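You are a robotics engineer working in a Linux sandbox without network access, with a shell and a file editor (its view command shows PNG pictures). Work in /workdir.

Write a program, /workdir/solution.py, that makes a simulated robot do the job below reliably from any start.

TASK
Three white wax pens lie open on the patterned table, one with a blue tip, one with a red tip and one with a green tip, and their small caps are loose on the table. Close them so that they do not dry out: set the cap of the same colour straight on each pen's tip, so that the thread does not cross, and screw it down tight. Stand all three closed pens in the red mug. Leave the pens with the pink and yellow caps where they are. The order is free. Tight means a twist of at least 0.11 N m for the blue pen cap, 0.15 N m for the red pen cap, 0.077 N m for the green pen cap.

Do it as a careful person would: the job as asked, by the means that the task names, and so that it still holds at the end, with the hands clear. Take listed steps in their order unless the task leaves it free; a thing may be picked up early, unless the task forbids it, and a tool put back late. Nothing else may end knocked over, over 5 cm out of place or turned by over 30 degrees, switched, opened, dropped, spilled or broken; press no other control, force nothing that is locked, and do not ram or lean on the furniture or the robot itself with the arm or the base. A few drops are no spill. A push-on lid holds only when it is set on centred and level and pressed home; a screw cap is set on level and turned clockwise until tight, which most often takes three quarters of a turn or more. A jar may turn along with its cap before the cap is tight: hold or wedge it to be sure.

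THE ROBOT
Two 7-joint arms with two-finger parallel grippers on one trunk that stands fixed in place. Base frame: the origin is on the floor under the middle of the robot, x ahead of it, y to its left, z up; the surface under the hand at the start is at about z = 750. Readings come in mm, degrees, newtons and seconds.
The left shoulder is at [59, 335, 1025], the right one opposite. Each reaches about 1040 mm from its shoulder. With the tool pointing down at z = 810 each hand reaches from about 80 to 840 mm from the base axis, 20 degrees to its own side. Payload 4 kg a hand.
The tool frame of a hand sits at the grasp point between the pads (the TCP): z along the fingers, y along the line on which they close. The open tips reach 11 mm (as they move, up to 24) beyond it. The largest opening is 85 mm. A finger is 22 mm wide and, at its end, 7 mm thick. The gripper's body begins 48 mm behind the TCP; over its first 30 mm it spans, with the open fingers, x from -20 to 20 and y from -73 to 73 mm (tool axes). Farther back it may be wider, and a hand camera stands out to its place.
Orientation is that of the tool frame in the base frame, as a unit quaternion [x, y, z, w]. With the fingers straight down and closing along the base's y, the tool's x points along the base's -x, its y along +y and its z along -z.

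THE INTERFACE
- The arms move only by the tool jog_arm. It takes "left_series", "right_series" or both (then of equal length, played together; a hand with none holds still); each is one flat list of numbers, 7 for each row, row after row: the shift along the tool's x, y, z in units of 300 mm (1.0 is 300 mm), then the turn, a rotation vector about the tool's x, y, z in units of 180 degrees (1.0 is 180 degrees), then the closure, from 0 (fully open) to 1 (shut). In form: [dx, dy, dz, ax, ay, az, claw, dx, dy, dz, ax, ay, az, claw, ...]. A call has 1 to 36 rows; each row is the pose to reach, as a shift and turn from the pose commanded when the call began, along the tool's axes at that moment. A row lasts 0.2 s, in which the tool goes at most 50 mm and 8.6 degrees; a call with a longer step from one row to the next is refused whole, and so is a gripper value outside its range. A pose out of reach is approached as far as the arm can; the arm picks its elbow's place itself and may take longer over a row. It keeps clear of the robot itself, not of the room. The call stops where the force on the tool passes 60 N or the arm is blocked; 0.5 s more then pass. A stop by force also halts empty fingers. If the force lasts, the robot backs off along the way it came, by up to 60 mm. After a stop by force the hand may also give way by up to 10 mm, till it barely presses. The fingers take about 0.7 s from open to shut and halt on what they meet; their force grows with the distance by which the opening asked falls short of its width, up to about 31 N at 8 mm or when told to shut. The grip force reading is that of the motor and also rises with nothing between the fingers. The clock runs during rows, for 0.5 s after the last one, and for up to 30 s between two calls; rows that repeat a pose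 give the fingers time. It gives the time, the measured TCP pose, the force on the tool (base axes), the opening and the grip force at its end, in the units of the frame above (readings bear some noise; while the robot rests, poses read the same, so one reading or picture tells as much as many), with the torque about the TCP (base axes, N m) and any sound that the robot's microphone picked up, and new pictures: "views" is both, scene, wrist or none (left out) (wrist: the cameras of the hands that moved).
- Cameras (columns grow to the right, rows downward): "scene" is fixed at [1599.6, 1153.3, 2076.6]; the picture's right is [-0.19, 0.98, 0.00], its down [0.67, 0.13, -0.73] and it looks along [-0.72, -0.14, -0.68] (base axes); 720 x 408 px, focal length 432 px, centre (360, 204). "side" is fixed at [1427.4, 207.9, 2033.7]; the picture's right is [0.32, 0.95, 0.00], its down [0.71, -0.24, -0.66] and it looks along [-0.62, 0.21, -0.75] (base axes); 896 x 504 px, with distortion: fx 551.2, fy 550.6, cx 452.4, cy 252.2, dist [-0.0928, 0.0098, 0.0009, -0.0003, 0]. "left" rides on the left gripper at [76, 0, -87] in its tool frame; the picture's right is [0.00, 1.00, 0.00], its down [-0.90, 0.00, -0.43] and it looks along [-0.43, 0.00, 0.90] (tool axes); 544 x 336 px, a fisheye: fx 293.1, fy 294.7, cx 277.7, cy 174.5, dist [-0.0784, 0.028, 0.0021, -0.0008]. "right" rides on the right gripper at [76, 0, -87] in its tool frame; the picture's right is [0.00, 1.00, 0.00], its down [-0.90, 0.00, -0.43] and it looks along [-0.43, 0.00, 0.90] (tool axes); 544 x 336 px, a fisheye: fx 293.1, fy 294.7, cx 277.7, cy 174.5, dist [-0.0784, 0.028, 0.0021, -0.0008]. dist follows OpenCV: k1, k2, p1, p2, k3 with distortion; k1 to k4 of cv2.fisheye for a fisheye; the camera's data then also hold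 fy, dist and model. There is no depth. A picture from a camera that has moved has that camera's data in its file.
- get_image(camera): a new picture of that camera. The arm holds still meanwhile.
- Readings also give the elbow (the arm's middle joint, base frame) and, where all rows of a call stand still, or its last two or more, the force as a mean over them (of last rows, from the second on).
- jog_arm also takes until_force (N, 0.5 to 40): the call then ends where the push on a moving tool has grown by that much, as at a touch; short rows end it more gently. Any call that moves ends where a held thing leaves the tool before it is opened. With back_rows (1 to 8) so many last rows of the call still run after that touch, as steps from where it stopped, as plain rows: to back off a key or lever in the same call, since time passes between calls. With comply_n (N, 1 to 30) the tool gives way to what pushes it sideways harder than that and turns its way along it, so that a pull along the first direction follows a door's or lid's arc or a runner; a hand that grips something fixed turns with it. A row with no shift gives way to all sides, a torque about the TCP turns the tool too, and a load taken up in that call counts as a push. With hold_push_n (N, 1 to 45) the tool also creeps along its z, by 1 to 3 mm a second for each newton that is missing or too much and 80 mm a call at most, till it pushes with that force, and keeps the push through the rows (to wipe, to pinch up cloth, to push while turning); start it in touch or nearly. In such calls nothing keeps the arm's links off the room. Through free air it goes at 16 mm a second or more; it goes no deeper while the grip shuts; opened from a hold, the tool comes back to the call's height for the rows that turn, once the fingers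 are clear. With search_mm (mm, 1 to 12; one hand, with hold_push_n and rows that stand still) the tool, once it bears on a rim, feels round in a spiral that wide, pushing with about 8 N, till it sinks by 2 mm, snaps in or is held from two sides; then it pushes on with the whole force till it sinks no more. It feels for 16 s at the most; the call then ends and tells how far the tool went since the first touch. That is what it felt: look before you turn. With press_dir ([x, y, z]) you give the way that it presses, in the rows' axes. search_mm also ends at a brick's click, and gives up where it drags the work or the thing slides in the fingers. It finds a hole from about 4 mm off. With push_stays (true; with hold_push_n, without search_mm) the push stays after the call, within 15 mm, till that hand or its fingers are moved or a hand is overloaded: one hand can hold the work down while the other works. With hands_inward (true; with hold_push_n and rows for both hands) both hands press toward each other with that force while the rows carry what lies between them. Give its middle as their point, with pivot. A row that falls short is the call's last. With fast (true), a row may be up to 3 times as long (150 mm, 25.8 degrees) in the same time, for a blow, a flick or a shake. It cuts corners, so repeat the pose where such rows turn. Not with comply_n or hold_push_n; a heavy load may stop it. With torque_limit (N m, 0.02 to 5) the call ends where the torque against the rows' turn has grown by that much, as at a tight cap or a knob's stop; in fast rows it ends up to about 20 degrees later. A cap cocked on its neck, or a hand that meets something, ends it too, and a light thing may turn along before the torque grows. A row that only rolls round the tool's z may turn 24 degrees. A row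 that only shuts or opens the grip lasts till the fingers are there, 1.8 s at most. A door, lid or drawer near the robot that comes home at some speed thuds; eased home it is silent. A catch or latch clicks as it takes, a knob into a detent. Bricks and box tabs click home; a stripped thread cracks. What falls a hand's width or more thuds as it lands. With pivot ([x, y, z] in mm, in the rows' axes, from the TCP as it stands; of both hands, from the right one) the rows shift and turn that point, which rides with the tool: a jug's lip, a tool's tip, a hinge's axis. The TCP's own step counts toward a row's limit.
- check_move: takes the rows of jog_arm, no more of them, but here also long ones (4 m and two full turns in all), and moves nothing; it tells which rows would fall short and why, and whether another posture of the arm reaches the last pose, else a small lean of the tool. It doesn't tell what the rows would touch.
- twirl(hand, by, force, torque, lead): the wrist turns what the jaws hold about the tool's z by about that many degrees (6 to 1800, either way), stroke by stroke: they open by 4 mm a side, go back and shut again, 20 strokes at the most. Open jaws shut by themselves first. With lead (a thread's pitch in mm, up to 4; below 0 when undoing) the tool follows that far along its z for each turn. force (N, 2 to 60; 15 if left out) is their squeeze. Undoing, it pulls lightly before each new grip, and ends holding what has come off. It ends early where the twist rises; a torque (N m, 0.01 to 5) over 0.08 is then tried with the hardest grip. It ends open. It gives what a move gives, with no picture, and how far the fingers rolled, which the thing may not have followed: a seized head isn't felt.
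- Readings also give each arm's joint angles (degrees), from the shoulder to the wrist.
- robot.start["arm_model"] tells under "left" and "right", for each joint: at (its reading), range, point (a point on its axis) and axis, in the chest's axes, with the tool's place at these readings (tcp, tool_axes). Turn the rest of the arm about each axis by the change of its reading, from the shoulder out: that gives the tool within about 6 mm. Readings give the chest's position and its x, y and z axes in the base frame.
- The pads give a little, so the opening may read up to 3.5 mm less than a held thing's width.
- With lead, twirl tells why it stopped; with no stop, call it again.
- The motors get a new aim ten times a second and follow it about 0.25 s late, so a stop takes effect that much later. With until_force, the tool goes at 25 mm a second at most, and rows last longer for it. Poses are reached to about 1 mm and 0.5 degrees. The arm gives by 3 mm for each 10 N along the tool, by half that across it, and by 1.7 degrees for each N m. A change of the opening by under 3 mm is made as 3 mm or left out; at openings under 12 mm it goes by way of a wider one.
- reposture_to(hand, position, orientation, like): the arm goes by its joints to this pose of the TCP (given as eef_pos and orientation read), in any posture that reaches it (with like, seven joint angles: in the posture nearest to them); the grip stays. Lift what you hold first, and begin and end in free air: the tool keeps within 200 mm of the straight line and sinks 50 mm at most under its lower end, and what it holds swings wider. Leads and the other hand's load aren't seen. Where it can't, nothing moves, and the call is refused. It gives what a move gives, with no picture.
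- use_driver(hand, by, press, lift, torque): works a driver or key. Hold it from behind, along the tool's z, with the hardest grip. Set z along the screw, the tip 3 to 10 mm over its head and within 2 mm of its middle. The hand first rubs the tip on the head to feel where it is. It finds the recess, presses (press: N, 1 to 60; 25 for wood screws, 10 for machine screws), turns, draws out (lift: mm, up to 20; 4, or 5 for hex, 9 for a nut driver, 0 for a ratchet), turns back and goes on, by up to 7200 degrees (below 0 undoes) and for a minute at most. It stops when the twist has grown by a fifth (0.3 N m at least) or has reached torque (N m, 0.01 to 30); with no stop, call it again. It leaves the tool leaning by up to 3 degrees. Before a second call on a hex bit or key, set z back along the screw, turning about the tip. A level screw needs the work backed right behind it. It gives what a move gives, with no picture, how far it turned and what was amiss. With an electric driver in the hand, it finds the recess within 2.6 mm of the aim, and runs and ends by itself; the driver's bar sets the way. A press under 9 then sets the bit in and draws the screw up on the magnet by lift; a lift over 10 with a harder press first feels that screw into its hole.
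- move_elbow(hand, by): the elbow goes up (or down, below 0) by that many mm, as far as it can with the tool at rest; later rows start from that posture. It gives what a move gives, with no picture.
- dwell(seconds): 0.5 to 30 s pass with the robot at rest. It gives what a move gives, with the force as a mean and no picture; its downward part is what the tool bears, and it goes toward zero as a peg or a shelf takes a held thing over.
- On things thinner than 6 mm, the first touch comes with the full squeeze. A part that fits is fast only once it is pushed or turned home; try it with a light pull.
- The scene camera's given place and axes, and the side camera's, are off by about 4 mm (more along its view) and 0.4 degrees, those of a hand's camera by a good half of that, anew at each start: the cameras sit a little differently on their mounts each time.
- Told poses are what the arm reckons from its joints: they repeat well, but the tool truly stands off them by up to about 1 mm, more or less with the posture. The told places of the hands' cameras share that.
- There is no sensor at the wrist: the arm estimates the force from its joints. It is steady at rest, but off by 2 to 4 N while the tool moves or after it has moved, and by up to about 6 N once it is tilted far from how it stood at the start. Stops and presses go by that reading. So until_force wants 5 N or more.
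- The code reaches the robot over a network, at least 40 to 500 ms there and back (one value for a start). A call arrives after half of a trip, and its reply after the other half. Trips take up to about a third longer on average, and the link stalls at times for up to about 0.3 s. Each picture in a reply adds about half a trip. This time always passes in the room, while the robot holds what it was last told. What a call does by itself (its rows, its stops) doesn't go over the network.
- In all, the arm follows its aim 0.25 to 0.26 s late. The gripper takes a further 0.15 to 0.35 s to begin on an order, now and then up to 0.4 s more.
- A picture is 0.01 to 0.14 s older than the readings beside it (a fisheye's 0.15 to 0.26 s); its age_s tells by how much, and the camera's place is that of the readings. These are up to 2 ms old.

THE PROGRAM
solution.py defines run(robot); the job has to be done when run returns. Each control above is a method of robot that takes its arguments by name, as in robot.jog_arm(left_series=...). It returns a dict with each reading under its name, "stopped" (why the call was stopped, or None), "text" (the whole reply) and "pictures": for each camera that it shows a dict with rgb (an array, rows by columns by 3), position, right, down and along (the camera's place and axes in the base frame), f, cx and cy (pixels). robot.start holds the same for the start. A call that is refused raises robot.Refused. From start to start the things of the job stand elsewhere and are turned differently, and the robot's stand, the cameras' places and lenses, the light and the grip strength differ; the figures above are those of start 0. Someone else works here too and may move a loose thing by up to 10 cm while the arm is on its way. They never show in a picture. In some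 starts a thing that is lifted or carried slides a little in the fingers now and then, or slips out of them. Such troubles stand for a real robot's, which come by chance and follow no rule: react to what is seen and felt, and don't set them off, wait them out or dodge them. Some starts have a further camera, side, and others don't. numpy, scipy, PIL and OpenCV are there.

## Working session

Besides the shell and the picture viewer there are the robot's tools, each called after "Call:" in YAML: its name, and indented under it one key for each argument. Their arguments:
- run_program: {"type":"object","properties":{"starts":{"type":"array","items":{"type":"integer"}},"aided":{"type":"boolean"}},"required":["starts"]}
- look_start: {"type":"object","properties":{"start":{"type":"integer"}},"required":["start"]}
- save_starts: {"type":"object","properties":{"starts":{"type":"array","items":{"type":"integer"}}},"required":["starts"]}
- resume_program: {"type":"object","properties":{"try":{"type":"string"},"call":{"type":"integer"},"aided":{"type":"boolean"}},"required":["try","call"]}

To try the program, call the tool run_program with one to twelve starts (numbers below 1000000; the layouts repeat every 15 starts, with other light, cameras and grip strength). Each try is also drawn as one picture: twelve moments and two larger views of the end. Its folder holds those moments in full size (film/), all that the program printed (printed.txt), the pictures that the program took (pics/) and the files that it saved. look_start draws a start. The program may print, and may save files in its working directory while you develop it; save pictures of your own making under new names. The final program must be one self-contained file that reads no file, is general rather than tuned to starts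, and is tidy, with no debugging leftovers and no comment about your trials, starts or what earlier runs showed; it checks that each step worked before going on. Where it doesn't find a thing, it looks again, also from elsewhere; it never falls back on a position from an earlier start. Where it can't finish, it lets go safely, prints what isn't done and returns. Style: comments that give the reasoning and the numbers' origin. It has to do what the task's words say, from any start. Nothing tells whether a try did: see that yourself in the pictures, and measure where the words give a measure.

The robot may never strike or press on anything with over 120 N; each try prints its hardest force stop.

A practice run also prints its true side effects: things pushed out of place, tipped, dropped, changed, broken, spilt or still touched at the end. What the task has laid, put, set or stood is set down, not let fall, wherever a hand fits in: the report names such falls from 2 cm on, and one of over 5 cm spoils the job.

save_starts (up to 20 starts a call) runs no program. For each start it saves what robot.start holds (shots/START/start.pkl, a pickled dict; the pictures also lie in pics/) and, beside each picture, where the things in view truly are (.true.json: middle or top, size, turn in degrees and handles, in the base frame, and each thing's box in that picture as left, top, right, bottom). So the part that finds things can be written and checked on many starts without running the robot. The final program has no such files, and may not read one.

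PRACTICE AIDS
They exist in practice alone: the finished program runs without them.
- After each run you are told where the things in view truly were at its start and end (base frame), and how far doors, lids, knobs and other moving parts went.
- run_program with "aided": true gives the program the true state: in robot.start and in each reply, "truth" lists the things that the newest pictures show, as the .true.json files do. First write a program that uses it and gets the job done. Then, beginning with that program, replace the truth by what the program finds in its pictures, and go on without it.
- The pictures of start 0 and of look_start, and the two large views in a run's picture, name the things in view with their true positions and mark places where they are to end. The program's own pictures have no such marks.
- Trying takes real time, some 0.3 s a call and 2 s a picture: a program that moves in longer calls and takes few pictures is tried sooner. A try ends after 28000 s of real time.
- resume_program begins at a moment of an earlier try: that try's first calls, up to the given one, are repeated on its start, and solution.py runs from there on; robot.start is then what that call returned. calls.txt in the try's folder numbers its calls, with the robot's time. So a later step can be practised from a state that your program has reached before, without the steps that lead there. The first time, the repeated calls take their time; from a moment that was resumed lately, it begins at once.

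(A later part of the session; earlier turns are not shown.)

```bash
cd /workdir && cat src/a_vision.py
```

```text
"""Close three wax pens with their caps and stand them in the red mug.

The left hand picks up a pen and holds it tip up.  The right hand picks up the
cap, sets it on under the eyes of both hand cameras and screws it tight.  The
left hand carries the closed pen into the mug's mouth, where the right one takes
it over and lowers it on to the floor.  What slips is looked for and picked up
again, and what is held askew is put down and taken anew.

Lengths are in mm, angles in degrees.  A pose is a pair (position, axes), with
the frame's axes as the columns of a matrix.
"""
import itertools
from dataclasses import dataclass, replace

import cv2
import numpy as np
from scipy.ndimage import map_coordinates
from scipy.optimize import least_squares
from scipy.spatial.transform import Rotation

# ------------------------------------------------------------------ the things

# Twist that counts as tight (N m), from the task, in the order of work.  Red
# goes last, since a red cap is the hardest to tell from the red mug.
TIGHT = {'blue': 0.11, 'green': 0.077, 'red': 0.15}
TABLE = 750.0

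# Sizes, measured in close-up pictures.  Lengths along a pen count from its
# flat rear end, along a cap from its mouth, along the mug from its foot.
RADIUS = 11.0           # of barrel, collar and cap alike
COLLAR = 80.0           # here the white barrel ends and the coloured head begins
NECK_TOP = 97.5         # a cap that is off centre comes to rest here
PEN_LENGTH = 111.0
CAP_LENGTH = 28.0
MOUTH_SEATED = 88.3     # the cap's mouth where the thread begins to take
MOUTH_TIGHT = 86.3      # and where it ends, half a turn later
CLOSED_LENGTH = MOUTH_TIGHT + CAP_LENGTH
MUG_RADIUS, MUG_INSIDE, MUG_HEIGHT = 39.0, 36.0, 95.0
RIM, FLOOR = TABLE + MUG_HEIGHT, TABLE + 7.0    # heights in the mug
PEN_TOPS = FLOOR + CLOSED_LENGTH
MUG = 'red', 'mug'      # things go by colour and kind

# The coloured part of each thing, as convex pieces of rings (length, radius).
SHAPES = {
    'open pen': [[(COLLAR, 11.1), (83.3, 11.1), (85.8, 8.4)],
                 [(83, 8.55), (93, 8.55), (96.5, 7.2), (98.2, 4)],
                 [(95, 4.7), (102.5, 3), (105.3, 1.35)],
                 [(103, 1.35), (110.8, 1.35)]],
    'closed pen': [[(COLLAR, 11.1), (83.3, 11.1)],
                   [(83, 10.65), (MOUTH_TIGHT + 27, 10.65), (MOUTH_TIGHT + 27.6, 10)]],
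    'cap': [[(0, 10.65), (27, 10.65), (27.6, 10)]],
    'mug': [[(MUG_HEIGHT, 38), (90, MUG_RADIUS), (3, 37)]],
}
BARREL = [(4, RADIUS - 1), (COLLAR - 4, RADIUS - 1)]

TIPS = 23.5             # shut on a pen, the fingers end this far beyond the TCP
UP = np.array([0.0, 0.0, 1.0])


def unit(vector):
    return np.asarray(vector, float) / np.linalg.norm(vector)


def heading(azimuth):
    return np.array([np.cos(np.radians(azimuth)), np.sin(np.radians(azimuth)), 0.0])


def turn(vector):
    """The matrix of a rotation vector in degrees."""
    return cv2.Rodrigues(np.radians(np.asarray(vector, float)))[0]


def frame(x, z):
    """Axes with this z, and with x as near to the given one as can be."""
    z = unit(z)
    y = unit(np.cross(z, x))
    return np.column_stack([np.cross(y, z), y, z])


def angle(a, b):
    return np.degrees(np.arctan2(np.linalg.norm(np.cross(a, b)), np.dot(a, b)))


def apart(a, b):
    """Distance as seen from above."""
    return np.linalg.norm(np.asarray(a)[..., :2] - np.asarray(b)[..., :2], axis=-1)


CIRCLE = np.array([heading(azimuth) for azimuth in range(0, 360, 10)])


@dataclass(eq=False)
class Thing:
    """A body of revolution: the point its lengths count from, and its axis."""
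    kind: str
    colour: str
    base: np.ndarray
    axis: np.ndarray
    match: float = 0.0

    def at(self, length):
        return self.base + length * self.axis

    def points(self, rings=None):
        """Points all round these rings (length, radius), or round the whole coloured part."""
        rings = rings or sum(SHAPES[self.kind], [])
        circle = CIRCLE @ frame(np.eye(3)[abs(self.axis).argmin()], self.axis).T
        return np.vstack([self.at(length) + radius * circle for length, radius in rings])

    def out_of(self, pose):
        return replace(self, base=pose[0] + pose[1] @ self.base, axis=pose[1] @ self.axis)

    def into(self, pose):
        return replace(self, base=(self.base - pose[0]) @ pose[1], axis=self.axis @ pose[1])

    def flipped(self):
        return replace(self, base=self.at(self.length), axis=-self.axis)

    @property
    def length(self):
        return CAP_LENGTH if self.kind == 'cap' else CLOSED_LENGTH

    @property
    def middle(self):
        return self.at(self.length / 2)

    @property
    def lying(self):
        return abs(self.axis[2]) < 0.5

    @property
    def key(self):
        return self.colour, self.kind

    def __str__(self):
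        return f'the {self.colour} {self.kind}'


# ---------------------------------------------------------------------- seeing

class Camera:
    """A hand's fisheye camera, set up from its picture at the start."""

    # Edges of a fully open finger pad in the tool frame: from, to, and the way
    # to the brighter side.  The first three bound the pad's light grey flank,
    # the last two its dark face.
    PAD_EDGES = [((11, 44.15, -24), (11, 44.15, 6), (0, 1, 0)),
                 ((11, 49.45, -24), (11, 49.45, -2), (0, -1, 0)),
                 ((11, 44.5, -26.25), (11, 49.2, -26.25), (0, 0, 1)),
                 ((-10.1, 42.5, -22), (-10.1, 42.5, 7), (0, -1, 0)),
                 ((-8, 42.75, 11), (8, 42.75, 11), (0, -1, 0))]

    def __init__(self, picture, pose):
        self.focal = np.array([picture['f'], picture['fy']])
        self.centre = np.array([picture['cx'], picture['cy']]) - 0.5
        self.angles = np.linspace(0, 1.5, 600)
        self.radii = self.angles * np.polyval([*picture['dist'][::-1], 1], self.angles ** 2)
        self.place = (np.asarray(picture['position']) - pose[0]) @ pose[1]
        self.axes = pose[1].T @ frame(picture['right'], picture['along'])
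        rgb = np.asarray(picture['rgb'], np.float32)
        self.place += self.mount_error(rgb)
        # Half of the cloth is white, so the brightest quarter of the picture is.
        least = rgb.min(axis=2)
        self.white = np.median(rgb[least >= np.percentile(least, 75)], axis=0)
        # White may be overexposed; the cloth's teal, whose blue is 0.97 of its green, is not.
        red, green, blue = cv2.split(rgb / self.white)
        teal = (red < 0.7 * green) & (green > 0.3)
        if teal.mean() > 0.05:
            self.white[2] *= np.median(blue[teal] / green[teal]) / 0.97

    def pixels(self, local):
        """Pixels of points that are given in the camera's axes."""
        off_axis = np.linalg.norm(local[..., :2], axis=-1, keepdims=True) + 1e-9
        radius = np.interp(np.arctan2(off_axis, local[..., 2:]), self.angles, self.radii)
        return self.centre + self.focal * radius * local[..., :2] / off_axis

    def rays(self, pixels):
        flat = (pixels - self.centre) / self.focal
        radius = np.linalg.norm(flat, axis=-1, keepdims=True) + 1e-9
        off_axis = np.interp(radius, self.radii, self.angles)
        return np.concatenate([flat / radius * np.sin(off_axis), np.cos(off_axis)], axis=-1)

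    def mount_error(self, rgb):
        """How far the camera sits from its told place, judged by the fingers.

        The told place is some 2 mm off on each axis, while a cap has to be
        centred to within 1 mm.  Ever finer grids look for the shift that lays
        the pads' edges on steps in brightness.
        """
        points = np.vstack([np.linspace(a, b, 12) for a, b, _ in self.PAD_EDGES])
        brighter = np.repeat([side for _, _, side in self.PAD_EDGES], 12, axis=0)
        points, brighter = (np.vstack([one, one * [1, -1, 1]]) for one in (points, brighter))
        shift = np.zeros(3)
        for step, count, blur in ((1.0, 9, 2.0), (0.3, 5, 1.0), (0.08, 5, 0.8)):
            light = cv2.GaussianBlur(np.log(rgb.max(axis=2) + 10), (0, 0), blur)
            grid = shift + step * np.array(list(itertools.product(range(-count, count + 1), repeat=3)))
            contrast = 0
            for side in (1, -1):
                beside = points + side * 0.55 * blur * brighter
                at = self.pixels((beside - self.place - grid[:, None]) @ self.axes)
                contrast += side * map_coordinates(light, [at[..., 1], at[..., 0]], order=1, mode='nearest')
            shift = grid[np.tanh(contrast / 0.7).sum(axis=1).argmax()]
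        return shift


class View:
    """One picture of a hand's camera, and the tool's pose when it was taken."""

    def __init__(self, camera, picture, pose):
        self.camera, self.pose = camera, pose
        self.eye = pose[0] + pose[1] @ camera.place
        self.axes = pose[1] @ camera.axes
        raw = cv2.GaussianBlur(np.asarray(picture['rgb'], np.float32), (0, 0), 0.7)
        self.rgb = rgb = raw / camera.white
        red, green, blue = cv2.split(rgb)
        blue[raw[..., 2] > 245] *= 1.25     # the lit top of a blue thing may be overexposed
        self.light = rgb.max(axis=2)
        scale = self.light + 0.08       # keeps the grain of black parts colourless
        self.white = (self.light - rgb.min(axis=2)) / scale < 0.22
        # Green equals blue in both colours of the cloth, white and teal, so
        # their difference shows the green and the blue things alone.  Each
        # tint is scaled to about 1 on the plastic; a second term shuts out
        # yellow, deep blue and orange.
        self.tints = {
            'green': np.minimum(green - blue, green - red) / scale / 0.28,
            'blue': np.minimum(blue - green, green - red) / scale / 0.17,
            'red': (red - np.maximum(green, blue) - abs(green - blue)) / scale / 0.5,
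        }
        self.teal = ((green - red) / scale > 0.3) & (abs(0.97 * green - blue) / scale < 0.05)

    def pixels(self, points):
        return self.camera.pixels((points - self.eye) @ self.axes)

    def on_level(self, pixels, height):
        """Where the rays of these pixels meet a level plane."""
        rays = self.camera.rays(pixels) @ self.axes.T
        return self.eye + rays * (height - self.eye[2]) / np.minimum(rays[..., 2:], -0.01)

    def remoteness(self, spot):
        """The distance at which a look straight down would show the table as coarsely."""
        return np.sum((self.eye - spot) ** 2) / max(self.eye[2] - spot[2], 1.0)

    def outlines(self, colour):
        """The outlines of all patches of this colour of 50 pixels or more.

        Each point is moved across the outline to where the colour changes
        fastest.  Points with no clear change are left out: there the patch is
        only a glow that the plastic throws on a finger.
        """
        traced, _ = cv2.findContours(np.uint8(self.tints[colour] > 0.5), cv2.RETR_EXTERNAL, cv2.CHAIN_APPROX_NONE)
        across = np.arange(-2.5, 3.0, 0.5)
        outlines = []
        for line in (line[:, 0].astype(float) for line in traced if cv2.contourArea(line) > 50):
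            along = np.roll(line, 2, axis=0) - np.roll(line, -2, axis=0)
            normals = along[:, ::-1] * [1, -1] / (np.linalg.norm(along, axis=1, keepdims=True) + 1e-9)
            samples = np.float32(line[:, None] + across[:, None] * normals[:, None])
            changes = np.diff(cv2.remap(self.rgb, samples, None, cv2.INTER_LINEAR,
                                        borderMode=cv2.BORDER_REPLICATE), axis=1)
            whole = changes.sum(axis=1)
            weights = np.maximum((changes * whole[:, None]).sum(axis=2), 1e-6) ** 3
            shifts = weights @ (across[1:] - 0.25) / weights.sum(axis=1)
            clear = np.linalg.norm(whole, axis=1) > 0.13
            if clear.sum() >= 15:
                outlines.append((line + shifts[:, None] * normals)[clear])
        return outlines

    def hull(self, points):
        """The convex polygon that these points span in the picture."""
        corners = self.pixels(points)
        return corners[cv2.convexHull(np.float32(corners), returnPoints=False)[:, 0]]

    def outside(self, points, pixels):
        """How far each pixel lies outside that polygon (inside: below 0)."""
        corners = self.hull(points)
        sides = np.roll(corners, -1, axis=0) - corners
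        normals = sides[:, ::-1] * [1, -1] / (np.linalg.norm(sides, axis=1, keepdims=True) + 1e-9)
        return (pixels @ normals.T - (corners * normals).sum(axis=1)).max(axis=1)

    def area(self, points):
        """That polygon as a mask."""
        return cv2.fillConvexPoly(np.zeros(self.light.shape, np.uint8), np.int32(self.hull(points).round()), 1) > 0

    def mean(self, image, points):
        """The mean of an image over that polygon."""
        values = image[self.area(points)]
        return values.sum() / max(len(values), 1)

    def whiteness(self, pen):
        """The white share of a barrel, as far as the head leaves it in sight."""
        values = self.white[self.area(pen.points(BARREL)) & ~self.area(pen.points())]
        return values.sum() / max(len(values), 1)

    def beyond(self, thing, pixels):
        """How far each pixel lies outside the thing's coloured part."""
        pieces = SHAPES[thing.kind]
        distance = np.min([self.outside(thing.points(rings), pixels) for rings in pieces], axis=0)
        # The first ring of a pen or mug bounds something white, the barrel or
        # the inside, which hides the colour when it faces the camera.
        first, second = (thing.at(length) for length, _ in pieces[0][:2])
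        if thing.kind != 'cap' and (self.eye - first) @ (first - second) > 0:
            distance = np.maximum(distance, -self.outside(thing.points(pieces[0][:1]), pixels))
        return distance

    def clutter(self, pen):
        """How many pixels of a pen's colour show beside its head, from things further off."""
        near = self.area(pen.points([(COLLAR, 17), (NECK_TOP + 8, 17)])) & (self.tints[pen.colour] > 0.5)
        near &= ~self.area(pen.points([(0, RADIUS), (COLLAR, RADIUS)]))
        return np.sum(self.beyond(pen, np.argwhere(near)[:, ::-1]) > 4)

    def facing(self, cap):
        """From 1 where a cap's top faces the camera to -1 where its mouth does."""
        return unit(self.eye - cap.middle) @ cap.axis

    def oriented(self, cap):
        """The cap the right way round, going by the end that faces the camera.

        A top may be in the shade and a mouth may catch some light, so the end's
        brightness is held against both the lit plastic and its own rim.  The
        mean of the two shares is up to 0.6 for a mouth, 0.69 or more for a top.
        """
        cap = cap if self.facing(cap) > 0 else cap.flipped()
        lit = np.percentile([0, *self.light[self.area(cap.points())]], 85)
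        rings = self.pixels(cap.points([(CAP_LENGTH, radius) for radius in (8, 9, 10)]))
        rim = np.median(map_coordinates(self.light, rings.T[::-1], order=1).reshape(3, -1).max(axis=0))
        shares = self.mean(self.light, cap.points([(CAP_LENGTH, 6)])) / np.maximum([lit, rim], 0.01)
        return cap if shares.mean() > 0.64 else cap.flipped()

    def match(self, thing):
        """Up to 1: the colour fills the thing's shape and ends there, and a barrel is white."""
        corners = self.hull(thing.points())
        size = np.array(self.light.shape[::-1])
        if (corners < -3).any() or (corners > size + 2).any():
            return 0.0
        low, high = np.clip([corners.min(axis=0) - 5, corners.max(axis=0) + 6], 0, size).astype(int)
        box = np.mgrid[low[0]:high[0], low[1]:high[1]].reshape(2, -1).T
        distance = self.beyond(thing, box)
        if thing.kind == 'cap' and self.facing(thing) < 0:      # too dark in its mouth to show a colour
            distance[self.outside(thing.points([(0, RADIUS - 2)]), box) < 0] = 0
        tint = self.tints[thing.colour][box[:, 1], box[:, 0]]
        inside, around = tint[distance < -0.5], tint[(distance > 0.5) & (distance < 3)]
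        if min(len(inside), len(around)) < 30:
            return 0.0
        # A strong tint spreads further in the blur, so it is taken to end where it has halved.
        match = np.mean(inside > 0.5) - np.mean(around > 0.5 * max(1.0, np.median(inside)))
        if thing.kind.endswith('pen'):      # coloured print takes up to a tenth of a barrel
            match -= max(0.0, 0.9 - self.whiteness(thing))
        return match


def fit(misses, guess, doubt, scales):
    """The parameters, within about `doubt` of the guess, that make the misses small.

    Misses (pixels) far over the scale count for little, so an outline may run
    along a finger or another thing for part of its way.
    """
    guess, doubt = np.asarray(guess, float), np.asarray(doubt, float)

    def costs(change, scale):
        miss = misses(guess + change * doubt) / scale
        return np.append(miss / np.sqrt(1 + miss ** 2), change)

    change = np.zeros(len(guess))
    for scale in scales:
        change = least_squares(costs, change, args=(scale,), ftol=1e-4, max_nfev=25).x
    return guess + change * doubt


def fit_on_table(view, outline, kind, colour, lying):
    """The thing of this kind, lying or standing, that best explains an outline."""
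    # The middle of the coloured part, along the axis.
    middle = {'open pen': 89, 'closed pen': 97, 'cap': 14, 'mug': 35}[kind]
    height = TABLE + (RADIUS if lying else middle)
    outline = outline[::1 + len(outline) // 120]

    def placed(x, y, azimuth):
        axis = heading(azimuth) if lying else UP
        return Thing(kind, colour, np.array([x, y, height]) - middle * axis, axis)

    def roughness(guess):
        thing = placed(*guess)
        barrel = view.whiteness(thing) if kind.endswith('pen') else 0
        return np.log(np.minimum(abs(view.beyond(thing, outline)), 5).mean()) - 3 * barrel

    x, y, _ = view.on_level(outline.mean(axis=0), height)
    shifts = range(-42, 43, 6) if kind == 'mug' else [0]        # a handle draws the outline's middle aside
    guesses = [(x + dx, y + dy, azimuth) for dx in shifts for dy in shifts for azimuth in range(0, 1 + 359 * lying, 15)]
    things = [placed(*fit(lambda values: view.beyond(placed(*values), outline), guess, (30, 30, 30), (4, 1.5)))
              for guess in sorted(guesses, key=roughness)[:4]]
    things = [view.oriented(thing) if kind == 'cap' else thing for thing in things]
    return max((replace(thing, match=view.match(thing)) for thing in things), key=lambda thing: thing.match)


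def things_in(view, colour, kinds, known=()):
    """Each patch of this colour as the thing on the table that it matches best."""
    def likelihood(thing):
        # Seen at a slant, a cap has much the same outline standing and lying.
        # Then it is taken to stand, unless it is known to lie there.
        lies = any(old.key == thing.key and old.lying and apart(old.middle, thing.middle) < 15 for old in known)
        unsure = thing.kind == 'cap' and angle(view.eye - thing.middle, UP) > 30
        return thing.match - 0.12 * (unsure and thing.lying != lies)

    things = []
    for outline in view.outlines(colour):
        spot = view.on_level(outline.mean(axis=0), TABLE + RADIUS)
        if view.remoteness(spot) > 910:     # 3 mm of table to a pixel
            continue
        # In square mm, a head shows about 350, a cap 400 to 700, the mug thousands.
        # The mug's opening takes a bite out of its patch, unlike that of a round knob.
        area, whole = (cv2.contourArea(line) * (np.linalg.norm(spot - view.eye) / view.camera.focal[0]) ** 2
                       for line in (np.float32(outline), cv2.convexHull(np.float32(outline))))
        fits = [fit_on_table(view, outline, kind, colour, lying)
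                for kind in kinds if (1500 < area < 0.94 * whole if kind == 'mug' else 180 < area < 4000)
                for lying in ((False,) if kind == 'mug' else (False, True))]
        if fits:
            things.append(max(fits, key=likelihood))
    return things


def caps_in(view, mug):
    """By colour, where the caps of the pens in a mug are."""
    caps = {}
    for colour, tint in view.tints.items():
        broad = cv2.morphologyEx(np.uint8(tint > 0.5), cv2.MORPH_OPEN, np.ones((7, 7)))   # unlike the mug's lip
        pixels = np.argwhere(broad)[:, ::-1]
        inside, above = (apart(view.on_level(pixels, height), mug.base) < MUG_INSIDE - 3 for height in (RIM, PEN_TOPS))
        if inside.sum() > 100:      # a sixth of a cap
            caps[colour] = view.on_level(pixels[inside | above].mean(axis=0), (FLOOR + COLLAR + PEN_TOPS) / 2)
    return caps


def gripped(thing):
    """The thing, in the tool frame, as the closing fingers leave it: midway between them."""
    return replace(thing, base=thing.base * [1, 0, 1], axis=unit(thing.axis * [1, 0, 1]))


# By how much a thing may have shifted along, and turned about, the tool's axes:
# between shut fingers it can only slide in their plane.
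HELD = (4, 0.5, 3, 0.5, 2.5, 0.5)
LOOSE = (3, 3, 3, 4, 4, 4)


def fit_held(views, loads):
    """Where the things are that the hands have between their fingers.

    `loads` has, by side: the tool's pose, the thing in the tool frame as last
    known, and HELD or LOOSE.  The result has the things in their tool frames,
    and the left arm's error in position as against the right one's.  A camera
    that sees both things fixes how they stand to each other across its view,
    whatever the arms' errors are.
    """
    def placed(values):
        things = {}
        for (side, (_, thing, _)), change in zip(loads.items(), values[5:].reshape(-1, 6)):
            length = CAP_LENGTH / 2 if thing.kind == 'cap' else MOUTH_SEATED
            axis = turn(change[3:]) @ thing.axis
            things[side] = replace(thing, base=thing.at(length) + change[:3] - length * axis, axis=axis)
        return things

    def seen_from(viewer, values):
        errors = {'left': values[:3], 'right': 0}
        return [thing.out_of((loads[side][0][0] + errors[side] - errors[viewer], loads[side][0][1]))
                for side, thing in placed(values).items()]

    def beyond(viewer, values, pixels):
        # Blur makes a camera's outlines a fraction of a pixel too fat or too lean.
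        fat = values[3 if viewer == 'left' else 4]
        return np.min([views[viewer].beyond(thing, pixels) for thing in seen_from(viewer, values)], axis=0) - fat

    def misses(values):
        # Neighbouring points of an outline share their error, so only every third one counts.
        return np.concatenate([np.maximum(beyond(viewer, values, pixels[::3]), least[::3])
                               for viewer, (pixels, least) in outlines.items()])

    doubt = np.concatenate([(1.5, 1.5, 1.5, 0.3, 0.3), *(doubt for _, _, doubt in loads.values())])
    guess = np.zeros(len(doubt))
    outlines = {}
    for viewer, view in views.items():
        pixels = np.vstack([np.zeros((0, 2)), *view.outlines(loads[viewer][1].colour)])
        pixels = pixels[beyond(viewer, guess, pixels) < 40]
        at_finger = np.zeros(len(pixels), bool)
        if 'right' in loads and loads['right'][2] is HELD:
            position, axes = loads['right'][0]
            for side in (1, -1):
                finger = np.array(list(itertools.product((-12, 12), (10 * side, 18 * side), (-14, TIPS + 4))))
                at_finger |= view.outside(position + finger @ axes.T, pixels) < 0
        # The right camera sees the cap's glow on the pads beside it.  For the
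        # left one a finger hides part of the cap, which may reach further there.
        if viewer == 'right':
            pixels, at_finger = pixels[~at_finger], at_finger[~at_finger]
        outlines[viewer] = pixels, np.where(at_finger, -0.5, -np.inf)
    values = fit(misses, guess, doubt, (8, 3, 1))
    things = placed(values)
    for index, thing in enumerate(things.values()):     # the share of it that shows its colour
        thing.match = max(view.mean(view.tints[thing.colour] > 0.5,
                                    seen_from(viewer, values)[index].points(SHAPES[thing.kind][:2][-1]))
                          for viewer, view in views.items())
    return things, values[:3]
```

```bash
cd /workdir && cat src/b_arms.py
```

```text
from a_vision import *  #DBG


# ---------------------------------------------------------------------- moving

OPEN = 40.0             # opening for an approach: 9 mm to spare on each side
AJAR = 31.0             # and half of that, still twice the error of a close look


class Trouble(Exception):
    """A step did not work out; the job goes on from what the hands still hold."""


def alike(one, other, mm, degrees):
    """Whether two poses differ by less than this."""
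    return (np.linalg.norm(one[0] - other[0]) < mm
            and np.trace(one[1].T @ other[1]) > 1 + 2 * np.cos(np.radians(degrees)))


class Arm:
    """One arm with its gripper and camera."""

    WRIST = 310.0       # from the TCP back to the wrist's centre, by the arm model
    REACH = 712.0       # from shoulder to wrist; the stretched arm spans 735

    def __init__(self, rig, side):
        self.rig, self.side = rig, side
        self.sign = 1 if side == 'left' else -1
        self.model = {key: np.array(value, float) for key, value in rig.readings['arm_model'][side].items()}
        self.chest = np.array(rig.readings['chest position']), np.array(rig.readings['chest axes']).T
        self.shoulder = self.chest[0] + self.chest[1] @ self.model['point'][1]
        self.camera = Camera(rig.readings['pictures'][side], self.pose)
        self.claw = 0.0
        self.load = None        # the held thing, in the tool frame

    @property
    def pose(self):
        readings = self.rig.readings
        return (np.array(readings[self.side + '_eef_pos'], float),
                Rotation.from_quat(readings[self.side + '_orientation']).as_matrix())

    @property
    def joints(self):
        return np.array(self.rig.readings[self.side + '_joint angles'], float)

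    @property
    def opening(self):
        return self.rig.readings[self.side + '_opening']

    @property
    def level(self):
        return angle(self.pose[1][:, 0], UP) < 5

    def wrist(self, position, axes):
        return position - self.WRIST * axes[:, 2]

    def reaches(self, position, axes, slack=0.0):
        """Whether the arm spans a pose, with the wrist ahead of the trunk or above it."""
        wrist = self.wrist(position, axes)
        return (300 - slack < np.linalg.norm(wrist - self.shoulder) < self.REACH + slack
                and max(wrist[0] - 270, wrist[2] - 1150) > -slack)

    def strain(self, position, axes):
        """A cost, to be weighed against degrees of lean, for bending the elbow by well over a right angle."""
        return 0.1 * max(0.0, 500 - np.linalg.norm(self.wrist(position, axes) - self.shoulder))

    def tool_at(self, joints):
        """The tool's pose at these joint angles."""
        shift, axes = self.chest
        for point, axis, change in zip(self.model['point'], self.model['axis'], joints - self.model['at']):
            turned = axes @ turn(axis * change)
            shift, axes = shift + (axes - turned) @ point, turned
        return shift + axes @ self.model['tcp'], axes @ self.model['tool_axes'].T

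    def posture(self, position, axes):
        """Joint angles for a pose: elbow up and a little out, no joint near its end."""
        low, high = self.model['range'].T.copy()
        low[[1, 5]] = -20       # of two mirrored shoulders or wrists, always the same one

        def costs(joints):
            at, turned = self.tool_at(joints)
            cramped = np.maximum(0, np.maximum(low + 22 - joints, joints - high + 22))
            return np.concatenate([at - position, 200 * (turned - axes).ravel(),
                                   0.2 * cramped, [0.05 * (joints[2] + 25)]])

        solutions = [least_squares(costs, [0, 45, -25, 80, 10, 60, roll], max_nfev=60) for roll in (-110, 0, 110)]
        return min(solutions, key=lambda one: one.cost + 0.01 * abs(one.x[6] - self.joints[6])).x

    def swing(self, position, axes):
        """Go through free air to a pose, in a posture that leaves room for the next moves."""
        reply = self.rig.call('reposture_to', hand=self.side, position=[float(value) for value in position],
                              orientation=Rotation.from_matrix(axes).as_quat().tolist(),
                              like=self.posture(position, axes).tolist())
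        if not alike(self.pose, (position, axes), 15, 8):
            raise Trouble(f'the {self.side} arm did not arrive: {reply["stopped"]}')

    def follow(self, poses, **options):
        """Pass through these poses, a row each.  Tells whether a touch ended the move."""
        start, axes = self.pose
        rows = [[*(position - start) @ axes / 300, *Rotation.from_matrix(axes.T @ turned).as_rotvec() / np.pi]
                for position, turned in poses]
        return self.play(rows, **options)

    def play(self, rows, **options):
        # The arm lags by 0.25 s and a picture by as much again, so the last row is held.
        series = [float(value) for row in rows + 2 * rows[-1:] for value in (*row, self.claw)]
        stopped = self.rig.call('jog_arm', **{self.side + '_series': series}, **options)['stopped']
        if stopped and 'until_force' not in options:
            raise Trouble(f'the {self.side} arm was stopped: {stopped}')
        return bool(stopped)

    def line(self, position, axes=None, step=35, **options):
        """Go straight to a pose, by `step` mm and 8 degrees a row at most."""
        elbow = self.rig.readings[self.side + '_elbow'][2]
        if elbow < TABLE + 170:     # the arm picks its elbow's place with no regard for the table
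            self.rig.call('move_elbow', hand=self.side, by=TABLE + 250 - elbow)
        start, now = self.pose
        rotation = np.degrees(Rotation.from_matrix(now.T @ (now if axes is None else axes)).as_rotvec())
        count = min(34, 1 + int(max(np.linalg.norm(position - start) / step, np.linalg.norm(rotation) / 8)))
        return self.follow([(start + share * (position - start), now @ turn(share * rotation))
                            for share in np.arange(1, count + 1) / count], **options)

    def rise(self, height):
        position, axes = self.pose
        if position[2] < height - 5:
            # Straight up where the reach allows, else back along the fingers.
            way = UP if self.reaches(position + (height - position[2]) * UP, axes) else -axes[:, 2]
            self.line(position + (height - position[2]) * way / max(way[2], 0.6))

    def open(self, width):
        self.load, self.claw = None, 1 - width / 85
        if abs(self.opening - width) > 2:
            self.play([[0] * 6])

    def grip(self, thing):
        """Shut the fingers on a thing, which is given in the base frame."""
        self.claw = 1.0
        self.play([[0] * 6])
        if abs(self.opening - 2 * RADIUS) > 2.5:
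            width = self.opening
            self.open(OPEN)
            raise Trouble(f'the fingers shut to {width:.0f} mm, not on {thing}')
        self.load = gripped(thing.into(self.pose))

    def view(self):
        return View(self.camera, self.rig.call('get_image', camera=self.side)['pictures'][self.side], self.pose)


class Rig:
    """The robot: its two arms, and its newest readings."""

    def __init__(self, robot):
        self.robot, self.readings = robot, dict(robot.start)
        self.left, self.right = Arm(self, 'left'), Arm(self, 'right')
        self.last_known = {}        # by (colour, kind): where to begin looking for a thing

    def call(self, tool, **arguments):
        try:
            reply = getattr(self.robot, tool)(**arguments)
        except self.robot.Refused as refusal:
            raise Trouble(f'{tool} was refused: {refusal}') from refusal
        self.readings.update(reply)
        lost = []
        for arm in (self.left, self.right):
            if arm.load and arm.opening < RADIUS:
                self.last_known[arm.load.key] = arm.pose[0]
                lost.append(f'{arm.load} slipped out of the {arm.side} hand')
                arm.load = None
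        if lost:
            raise Trouble(' and '.join(lost))
        return reply
```

```bash
cd /workdir && sed -n 1,380p src/c_job.py
```

```text
from b_arms import *  #DBG


# -------------------------------------------------------------------- planning

# Heights of the TCP.
LOW = 865.0             # a load is carried no higher than it needs to be
TRAVEL = 945.0          # the tips pass 50 mm over the pens in the mug
LOOKOUT = 1010.0        # for searching; a pen that hangs from the hand passes 20 mm over them

MIDDLE = np.array([480.0, 60.0, 880.0])     # where both arms work at ease
LEVEL = frame(UP, heading(265))             # the left hand holding a pen tip up: fingers to the right
BARREL_GRIP = 42.0      # from here the left camera sees the pen up to 20 mm past its tip
CAP_GRIP = 33.0         # tool z of a held cap's mouth: its last 10 mm stay in sight

# The hand as balls (x, y, z, radius) in the tool frame, from the robot's
# description: fingers at the approach opening, knuckles, body, wrist, camera.
HAND = np.array([(x, side * y, z, radius) for side in (1, -1) for x, y, z, radius in (
    (6, 23, 17, 6), (-6, 23, 17, 6), (0, 24, 0, 12), (0, 32, -25, 16), (0, 50, -60, 20), (0, 0, -65, 22),
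    (0, 0, -110, 42), (0, 0, -170, 45), (0, 0, -240, 48), (0, 0, -310, 50), (78, 8, -96, 24))], float)


def down(azimuth, pitch=0.0, roll=0.0):
    """Fingers down with the tool's x at this azimuth, then leant toward it and across it."""
    return frame(heading(azimuth), -UP) @ turn([roll, 0, 0]) @ turn([0, pitch, 0])


def azimuth_of(vector):
    return np.degrees(np.arctan2(vector[1], vector[0]))


def at_height(spot, height):
    return np.array([spot[0], spot[1], height])


def cheapest(options):
    """The rest of that tuple whose first item, its cost, is least."""
    return min(options, key=lambda option: option[0])[1:]


def posts(thing):
    """A thing as upright cylinders (x, y, top, radius)."""
    if thing.kind == 'mug':
        return [(*thing.base[:2], PEN_TOPS, MUG_RADIUS)]
    return [(*(thing.at(along) + RADIUS * UP), RADIUS + 2) for along in np.linspace(RADIUS, thing.length - RADIUS, 7)]


def hand(positions, axes):
    """The hand's balls in the base frame, at each of these positions."""
    return np.vstack([np.column_stack([position + HAND[:, :3] @ axes.T, HAND[:, 3]]) for position in positions])


def room(balls, obstacles):
    """The narrowest gap between any of these balls and any of these posts, up to 50 mm."""
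    balls, obstacles = np.array(balls), np.reshape(obstacles, (-1, 4))
    beside = apart(balls[:, None], obstacles) - obstacles[:, 3]
    above = balls[:, None, 2] - obstacles[:, 2]
    return (np.hypot(np.maximum(beside, 0), np.maximum(above, 0)) - balls[:, 3:]).min(initial=50.0)


def approach(pose):
    """Positions on the way to a pose near the table, from the travel height down."""
    position, axes = pose
    return np.linspace(at_height(position - 170 * axes[:, 2], TRAVEL), position, 12)


def crowding(pose, obstacles):
    """A cost, to be weighed against degrees of lean, for coming near other things."""
    gap = room(hand(approach(pose), pose[1]), obstacles)
    return 0.3 * max(0.0, 40 - gap) + 15 * max(0.0, 6 - gap)


def grasps(thing):
    """Ways to take a thing from the table across its axis, as (cost in degrees of lean, tool pose)."""
    cap = thing.kind == 'cap'
    if thing.lying:
        azimuth = azimuth_of(thing.axis)
        ways = itertools.product((azimuth, azimuth + 180), range(-30, 31, 15) if cap else range(-40, 41, 8),
                                 (0, 7, -7, 14, -14), [CAP_LENGTH / 2] if cap else [BARREL_GRIP, 14, 70])
    else:
        ways = itertools.product(range(0, 360, 15), (0, 30, 60), [0], [CAP_LENGTH / 2 if cap else 65])
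    for azimuth, pitch, roll, length in ways:
        axes = down(azimuth, pitch, roll)
        # The tips go past the axis by 4.5 mm, or on a lying thing till their
        # lowest corner (8 mm along x, 18 along y) is 3 mm over the table.
        lean = abs(axes[2])
        past = (RADIUS - 3 - 8 * lean[0] - 18 * lean[1]) / lean[2] if thing.lying else 4.5
        if thing.lying and not cap:     # up to 2 mm higher, lest they ruck up paper that a pen lies on
            past = max(past - 2, min(past, 3.0))
        depth = CAP_GRIP - length if cap and not thing.lying and not pitch else TIPS - past
        from_behind = not cap and axes[:, 0] @ thing.axis < -0.5      # the barrel then hides much of the head
        if past > 2.5:
            yield abs(pitch) + 2 * abs(roll) + 8 * from_behind, (thing.at(length) - depth * axes[:, 2], axes)


def well_held(side, load):
    """Whether a load sits so that the other hand has room and both cameras see the neck."""
    if load.kind == 'cap':
        return (side == 'right' and angle(load.axis, -UP) < 12
                and abs(load.base[0]) < 8 and TIPS + 4 < load.base[2] < TIPS + 20)
    return side == 'left' and angle(load.axis, [1, 0, 0]) < 14 and abs(load.at(BARREL_GRIP)[0]) < 14


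def setting_down(load):
    """How to put a load down: the put-downs that it needs in all, the hand's pitch, and whether it will stand.

    A cap is wanted on its mouth and a pen on its side.  The hand clears the
    table at pitches from -40 to 40, and to 68 at a standing thing, so each
    put-down can bring a thing a quarter turn nearer to that.
    """
    slant = np.degrees(np.arctan2(load.axis[2], load.axis[0]))
    counts = {90: 1, 0: 2, 180: 2, -90: 3} if load.kind == 'cap' else {0: 1, 180: 1, 90: 2, -90: 3}
    options = []
    for elevation, count in counts.items():
        pitch, standing = (slant + elevation + 180) % 360 - 180, abs(elevation) == 90
        excess = max(0.0, -41 - pitch, pitch - (68 if standing else 41))
        options.append((count + 3 * excess, count, pitch, standing))
    return cheapest(options)


def cap_in_hand(colour, pitch=0.0):
    """An upright cap as the right hand should have it at this pitch, in the tool frame."""
    axis = UP @ down(0, pitch)
    return Thing('cap', colour, np.array([0, 0, CAP_GRIP - 19]) - 19 * axis, axis)


# --------------------------------------------------------------------- the job

class Job(Rig):

    def __init__(self, robot):
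        super().__init__(robot)
        self.seen = {}          # by (colour, kind): the things known to be on the table
        self.mistakes = []      # things that a closer look did not bear out
        self.bumps = []         # poses that have not worked
        self.stage = dict.fromkeys(TIGHT, 'open')       # then 'capped', 'tight', 'in the mug'
        self.twirls = 0         # tries to tighten a cap since it was set on
        for arm in (self.left, self.right):
            self.take_in(View(arm.camera, robot.start['pictures'][arm.side], arm.pose))

    # Finding things

    def take_in(self, view):
        """Note what a view shows on the table, and return that by (colour, kind)."""
        found = {}
        held = [arm.load.key for arm in (self.left, self.right) if arm.load]
        kinds = {'open': ['open pen', 'cap'], 'capped': ['closed pen'], 'tight': ['closed pen'], 'in the mug': []}
        things = [thing for colour, stage in self.stage.items()
                  for thing in things_in(view, colour, kinds[stage] + ['mug'] * (colour == 'red'), self.seen.values())
                  if thing.key not in held]
        for thing in sorted(things, key=lambda thing: (thing.key != MUG, -thing.match)):
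            key, old = thing.key, self.seen.get(thing.key)
            thing.match -= self.doubt(view, thing)
            if thing.kind == 'cap' and abs(view.facing(thing)) < 0.6:
                # Seen from the side, both ends look alike.  The guess is put to
                # the test on the approach, which faces the end taken for the top.
                likely = old.axis if old and old.lying == thing.lying else self.right.shoulder - thing.base
                thing = thing if thing.axis @ likely > 0 else thing.flipped()
            # Handle and gloss spoil a mug's match; at its known place it needs even less.
            if thing.match < (0.8 if key != MUG else 0.6 if old and apart(old.base, thing.base) < 20 else 0.75):
                if thing.match > 0.55:
                    self.last_known.setdefault(key, thing.base)
            # Near its old place it is the same thing, perhaps moved; else the better match wins.
            elif not old or thing.match > old.match or key not in found and apart(old.base, thing.base) < 150:
                found[key] = self.seen[key] = thing
        return found

    def doubt(self, view, thing):
        """By how much a match counts less: from afar, after a mistake, in the mug or at its handle."""
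        doubt = 0.07 * max(0.0, view.remoteness(thing.base) - 520) / 400
        doubt += 0.04 * sum(wrong.key == thing.key and apart(wrong.base, thing.base) < 30 for wrong in self.mistakes)
        if MUG in self.seen and thing.key != MUG:
            patch = view.pixels(thing.points().mean(axis=0))
            doubt += apart(view.on_level(patch, RIM + 10), self.seen[MUG].base) < MUG_RADIUS
            if thing.colour == 'red':
                doubt += 0.12 * (apart(view.on_level(patch, TABLE + 70), self.seen[MUG].base) < 80)
        return doubt

    def find(self, colour, kind):
        """A thing where it was last seen; else search the table from above, likely places first."""
        key = colour, kind
        # What has never shown is likely to be beyond the near half, which the resting hands overlook.
        likely = self.last_known.get(key, MIDDLE + [200, 0, 0])
        spots = itertools.product((380, 520, 660), (0, 160, -160, 340, -340))
        for count, spot in enumerate(sorted(spots, key=lambda spot: apart(spot, likely))):
            if key in self.seen:
                break
            arm = self.left if not self.left.load and spot[1] >= 0 else self.right
            # Changing headings take the fingers, and the mug, out of the line of sight.
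            azimuth = 180 + arm.sign * (15, 60)[count % 2]
            poses = [(at_height(spot, LOOKOUT), turn(lean * unit(np.cross(at_height(spot, 0) - arm.shoulder, UP)))
                      @ down(azimuth)) for lean in (0, 15, 30)]
            pose = next((pose for pose in poses if arm.reaches(*pose)), None)
            if pose and not (self.left.load and spot[1] > 200):
                self.travel(arm, pose)
                if not arm.load:
                    arm.open(85)
                self.take_in(arm.view())
        if key not in self.seen:
            raise Trouble(f'the {colour} {kind} is nowhere to be seen')
        return self.seen[key]

    def confirm(self, thing, view):
        """The thing as a new view shows it: someone may have moved it."""
        if thing.key not in self.take_in(view):
            del self.seen[thing.key]
            self.last_known[thing.key] = thing.base
            self.mistakes.append(thing)
            raise Trouble(f'{thing} is not where it was seen')
        return self.seen[thing.key]

    def obstacles(self, but=None):
        return [post for thing in self.seen.values() if thing is not but for post in posts(thing)]

    # Getting about

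    def rest(self, arm, out=330.0):
        """Take an empty hand up and out to its own side, where it overlooks the near table."""
        pose = np.array([390.0, arm.sign * out, LOOKOUT]), down(180 + arm.sign * 10)
        if not alike(arm.pose, pose, 20, 10):
            arm.rise(TRAVEL)
            arm.swing(*pose)

    def travel(self, arm, pose):
        """Swing to a pose, or as far above it as the things on the table demand; the other hand gives way."""
        position, axes = pose
        if alike(arm.pose, pose, 3, 2):
            return
        other = self.right if arm is self.left else self.left
        reached = [position, arm.wrist(*pose)] + [arm.pose[0]] * (not other.load)
        out = max(other.sign * point[1] for point in reached) + 230     # two cameras' reach, and 30
        if other.sign * other.pose[0][1] < out - 10:
            if other.load:
                other.line(other.pose[0] * [1, 0, 1] + [0, other.sign * min(out, 480), 0])
            else:
                self.rest(other, max(out, 330))
        height = LOOKOUT if self.hangs(arm) else TRAVEL
        # A swing that tilts the hand sags on its way.  A pen stands out from the fingers by 72 mm at the most.
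        if arm.load and height == TRAVEL and MUG in self.seen and angle(arm.pose[1][2], axes[2]) < 20:
            if apart(np.linspace(arm.pose[0], position), self.seen[MUG].base).min() > MUG_RADIUS + 80:
                height = LOW
        arm.rise(height)
        arm.swing(at_height(position, max(position[2], height)), axes)

    # Picking up and putting down

    @staticmethod
    def hangs(arm):
        """Whether the hand has a closed pen by its cap."""
        return bool(arm.load) and arm.load.base[2] > 100

    @staticmethod
    def ready(arm, colour):
        """Whether the hand holds its part of this pen well, as far as is known."""
        return bool(arm.load) and arm.load.colour == colour and arm.load.match > 0 and well_held(arm.side, arm.load)

    def awkwardness(self, arm, pose, obstacles):
        """A pose's cost in degrees of lean; one that has failed before costs as much as the steepest lean."""
        bumps = sum(alike(bump, pose, 35, 12) for bump in self.bumps)
        return 40 * bumps + crowding(pose, obstacles) + arm.strain(*pose)

    def choose_grasp(self, thing, looks):
        """The arm and the pose to take a thing with, and whether that hand is already on the way.

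        A way that is begun gains with each look, lest a millimetre between looks tips the choice to and fro.
        """
        obstacles = self.obstacles(but=thing)
        options = []
        for (lean, pose), arm in itertools.product(grasps(thing), (self.left, self.right)):
            way = [(position, pose[1]) for position in approach(pose)]
            on_the_way = any(alike(arm.pose, passed, 32, 20) for passed in way)
            if all(arm.reaches(*end, slack=5 * on_the_way) for end in (way[0], pose)):
                load = thing.into(pose)
                put_downs = (0 if well_held(arm.side, load) else setting_down(load)[0]) + 2 * bool(arm.load)
                options.append((100 * put_downs + self.awkwardness(arm, pose, obstacles) + lean
                                - 5 * (1 + looks) * on_the_way + 0.01 * angle(pose[1][:, 0], LEVEL[:, 1]),
                                arm, pose, on_the_way))
        if not options:
            raise Trouble(f'{thing} is out of reach')
        return cheapest(options)

    def pick_up(self, thing):
        """Take a thing from the table, looking at it again from high up and from close by."""
        close, pose = False, None
        try:
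            for looks in range(7):      # odd, so that two views that contradict each other are given up in turn
                arm, pose, on_the_way = self.choose_grasp(thing, looks)
                position, axes = pose
                if arm.load:
                    self.put_down(arm)
                    continue
                if not on_the_way:
                    self.travel(arm, (approach(pose)[0], axes))
                else:
                    # The shorter the fingers' stroke, the less they drag what a pen lies on.
                    arm.open(AJAR if close and thing.kind != 'cap' else OPEN)
                    arm.line(position - 55 * axes[:, 2], axes)
                    if close:
                        break
                close = on_the_way
                thing = self.confirm(thing, arm.view())
            else:
                raise Trouble(f'the looks at {thing} do not agree')
            if arm.line(position, axes, step=5, until_force=10) and not alike(arm.pose, pose, 4, 5):
                raise Trouble(f'the fingers met something above {thing}')
            arm.grip(thing)
        except Trouble:
            self.bumps += [pose] if pose else []
            raise
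        del self.seen[thing.key]
        arm.rise(max(LOW, position[2] + 60))

    def put_down(self, arm):
        """Stand or lay the held thing on a free spot where both hands reach it."""
        thing, obstacles = arm.load, self.obstacles()
        _, pitch, standing = setting_down(thing)
        options = []
        for x, y, azimuth in itertools.product((-30, 0, 30), range(-160, 121, 40), range(0, 360, 30)):
            axes = down(azimuth, pitch)
            middle = at_height(MIDDLE + [x, y, 0], TABLE + (thing.length / 2 if standing else RADIUS))
            pose = middle - axes @ thing.middle, axes
            if arm.reaches(*pose) and arm.reaches(pose[0] + 170 * UP, axes):
                placed = thing.out_of(pose)
                gap = room(np.array(posts(placed)) - [0, 0, RADIUS, 0], obstacles)
                # A lying cap is taken from the side of its top, which should thus face the shoulder.
                askew = angle(placed.axis, self.right.shoulder - middle)
                options.append((self.awkwardness(arm, pose, obstacles) - gap + 0.05 * askew
                                + 0.03 * apart(middle, MIDDLE), *pose))
        if not options:
            raise Trouble(f'there is no way to put {thing} down')
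        position, axes = cheapest(options)
        try:
            self.travel(arm, (position + 80 * UP, axes))
            arm.line(position + 25 * UP, axes)
        except Trouble:
            self.bumps.append((position, axes))
            raise
        arm.line(position - 0.5 * UP, axes, step=4, until_force=7)
        self.seen[thing.key] = replace(thing.out_of((position, axes)), match=0.9)
        arm.open(OPEN)
        arm.line(arm.pose[0] - 55 * axes[:, 2])

    def present_pen(self, colour):
        """Turn the pen in the left hand tip up, far enough to the side that the right one gets at the cap."""
        position = MIDDLE.copy()
        if self.stage[colour] == 'open':
            cap = self.seen.get((colour, 'cap'))
            position[1] = min(max(cap.base[1] if cap else 0, MIDDLE[1]) + 230, 480)
        self.travel(self.left, (position, down(azimuth_of(LEVEL[:, 2]))))
        self.left.line(position, LEVEL)

    def fetch_cap(self, colour):
        """Pick up the cap, unless it has slipped from the fingers right on to the pen."""
        if (colour, 'cap') not in self.seen:
            view, pen = self.left.view(), self.left.load.out_of(self.left.pose)
            if view.mean(view.tints[colour] > 0.5, pen.points([(PEN_LENGTH - 7, 9), (PEN_LENGTH + 2, 9)])) > 0.7:
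                self.note_cap(colour, on=True)
                return
        self.pick_up(self.find(colour, 'cap'))

    # Closing a pen

    def note_cap(self, colour, on):
        self.stage[colour], self.twirls = 'capped' if on else 'open', 0
        self.left.load = replace(self.left.load, kind='closed pen' if on else 'open pen')

    @staticmethod
    def load_in(view, arm):
        """How the thing sits in the fingers now: it may have slid."""
        thing = fit_held({arm.side: view}, {arm.side: (arm.pose, arm.load, HELD)})[0][arm.side]
        return gripped(thing) if thing.match > 0.7 else replace(arm.load, match=0.0)

    def centre_pen(self):
        """Bring the pen to the middle, with the left hand turned so that nothing of its colour is behind it."""
        left, options = self.left, []
        for swivel in (0, -13, -25, 13):
            left.line(MIDDLE, turn(swivel * UP) @ LEVEL)
            view = left.view()
            load = self.load_in(view, left)
            options.append((view.clutter(load.out_of(left.pose)), left.pose, load))
```

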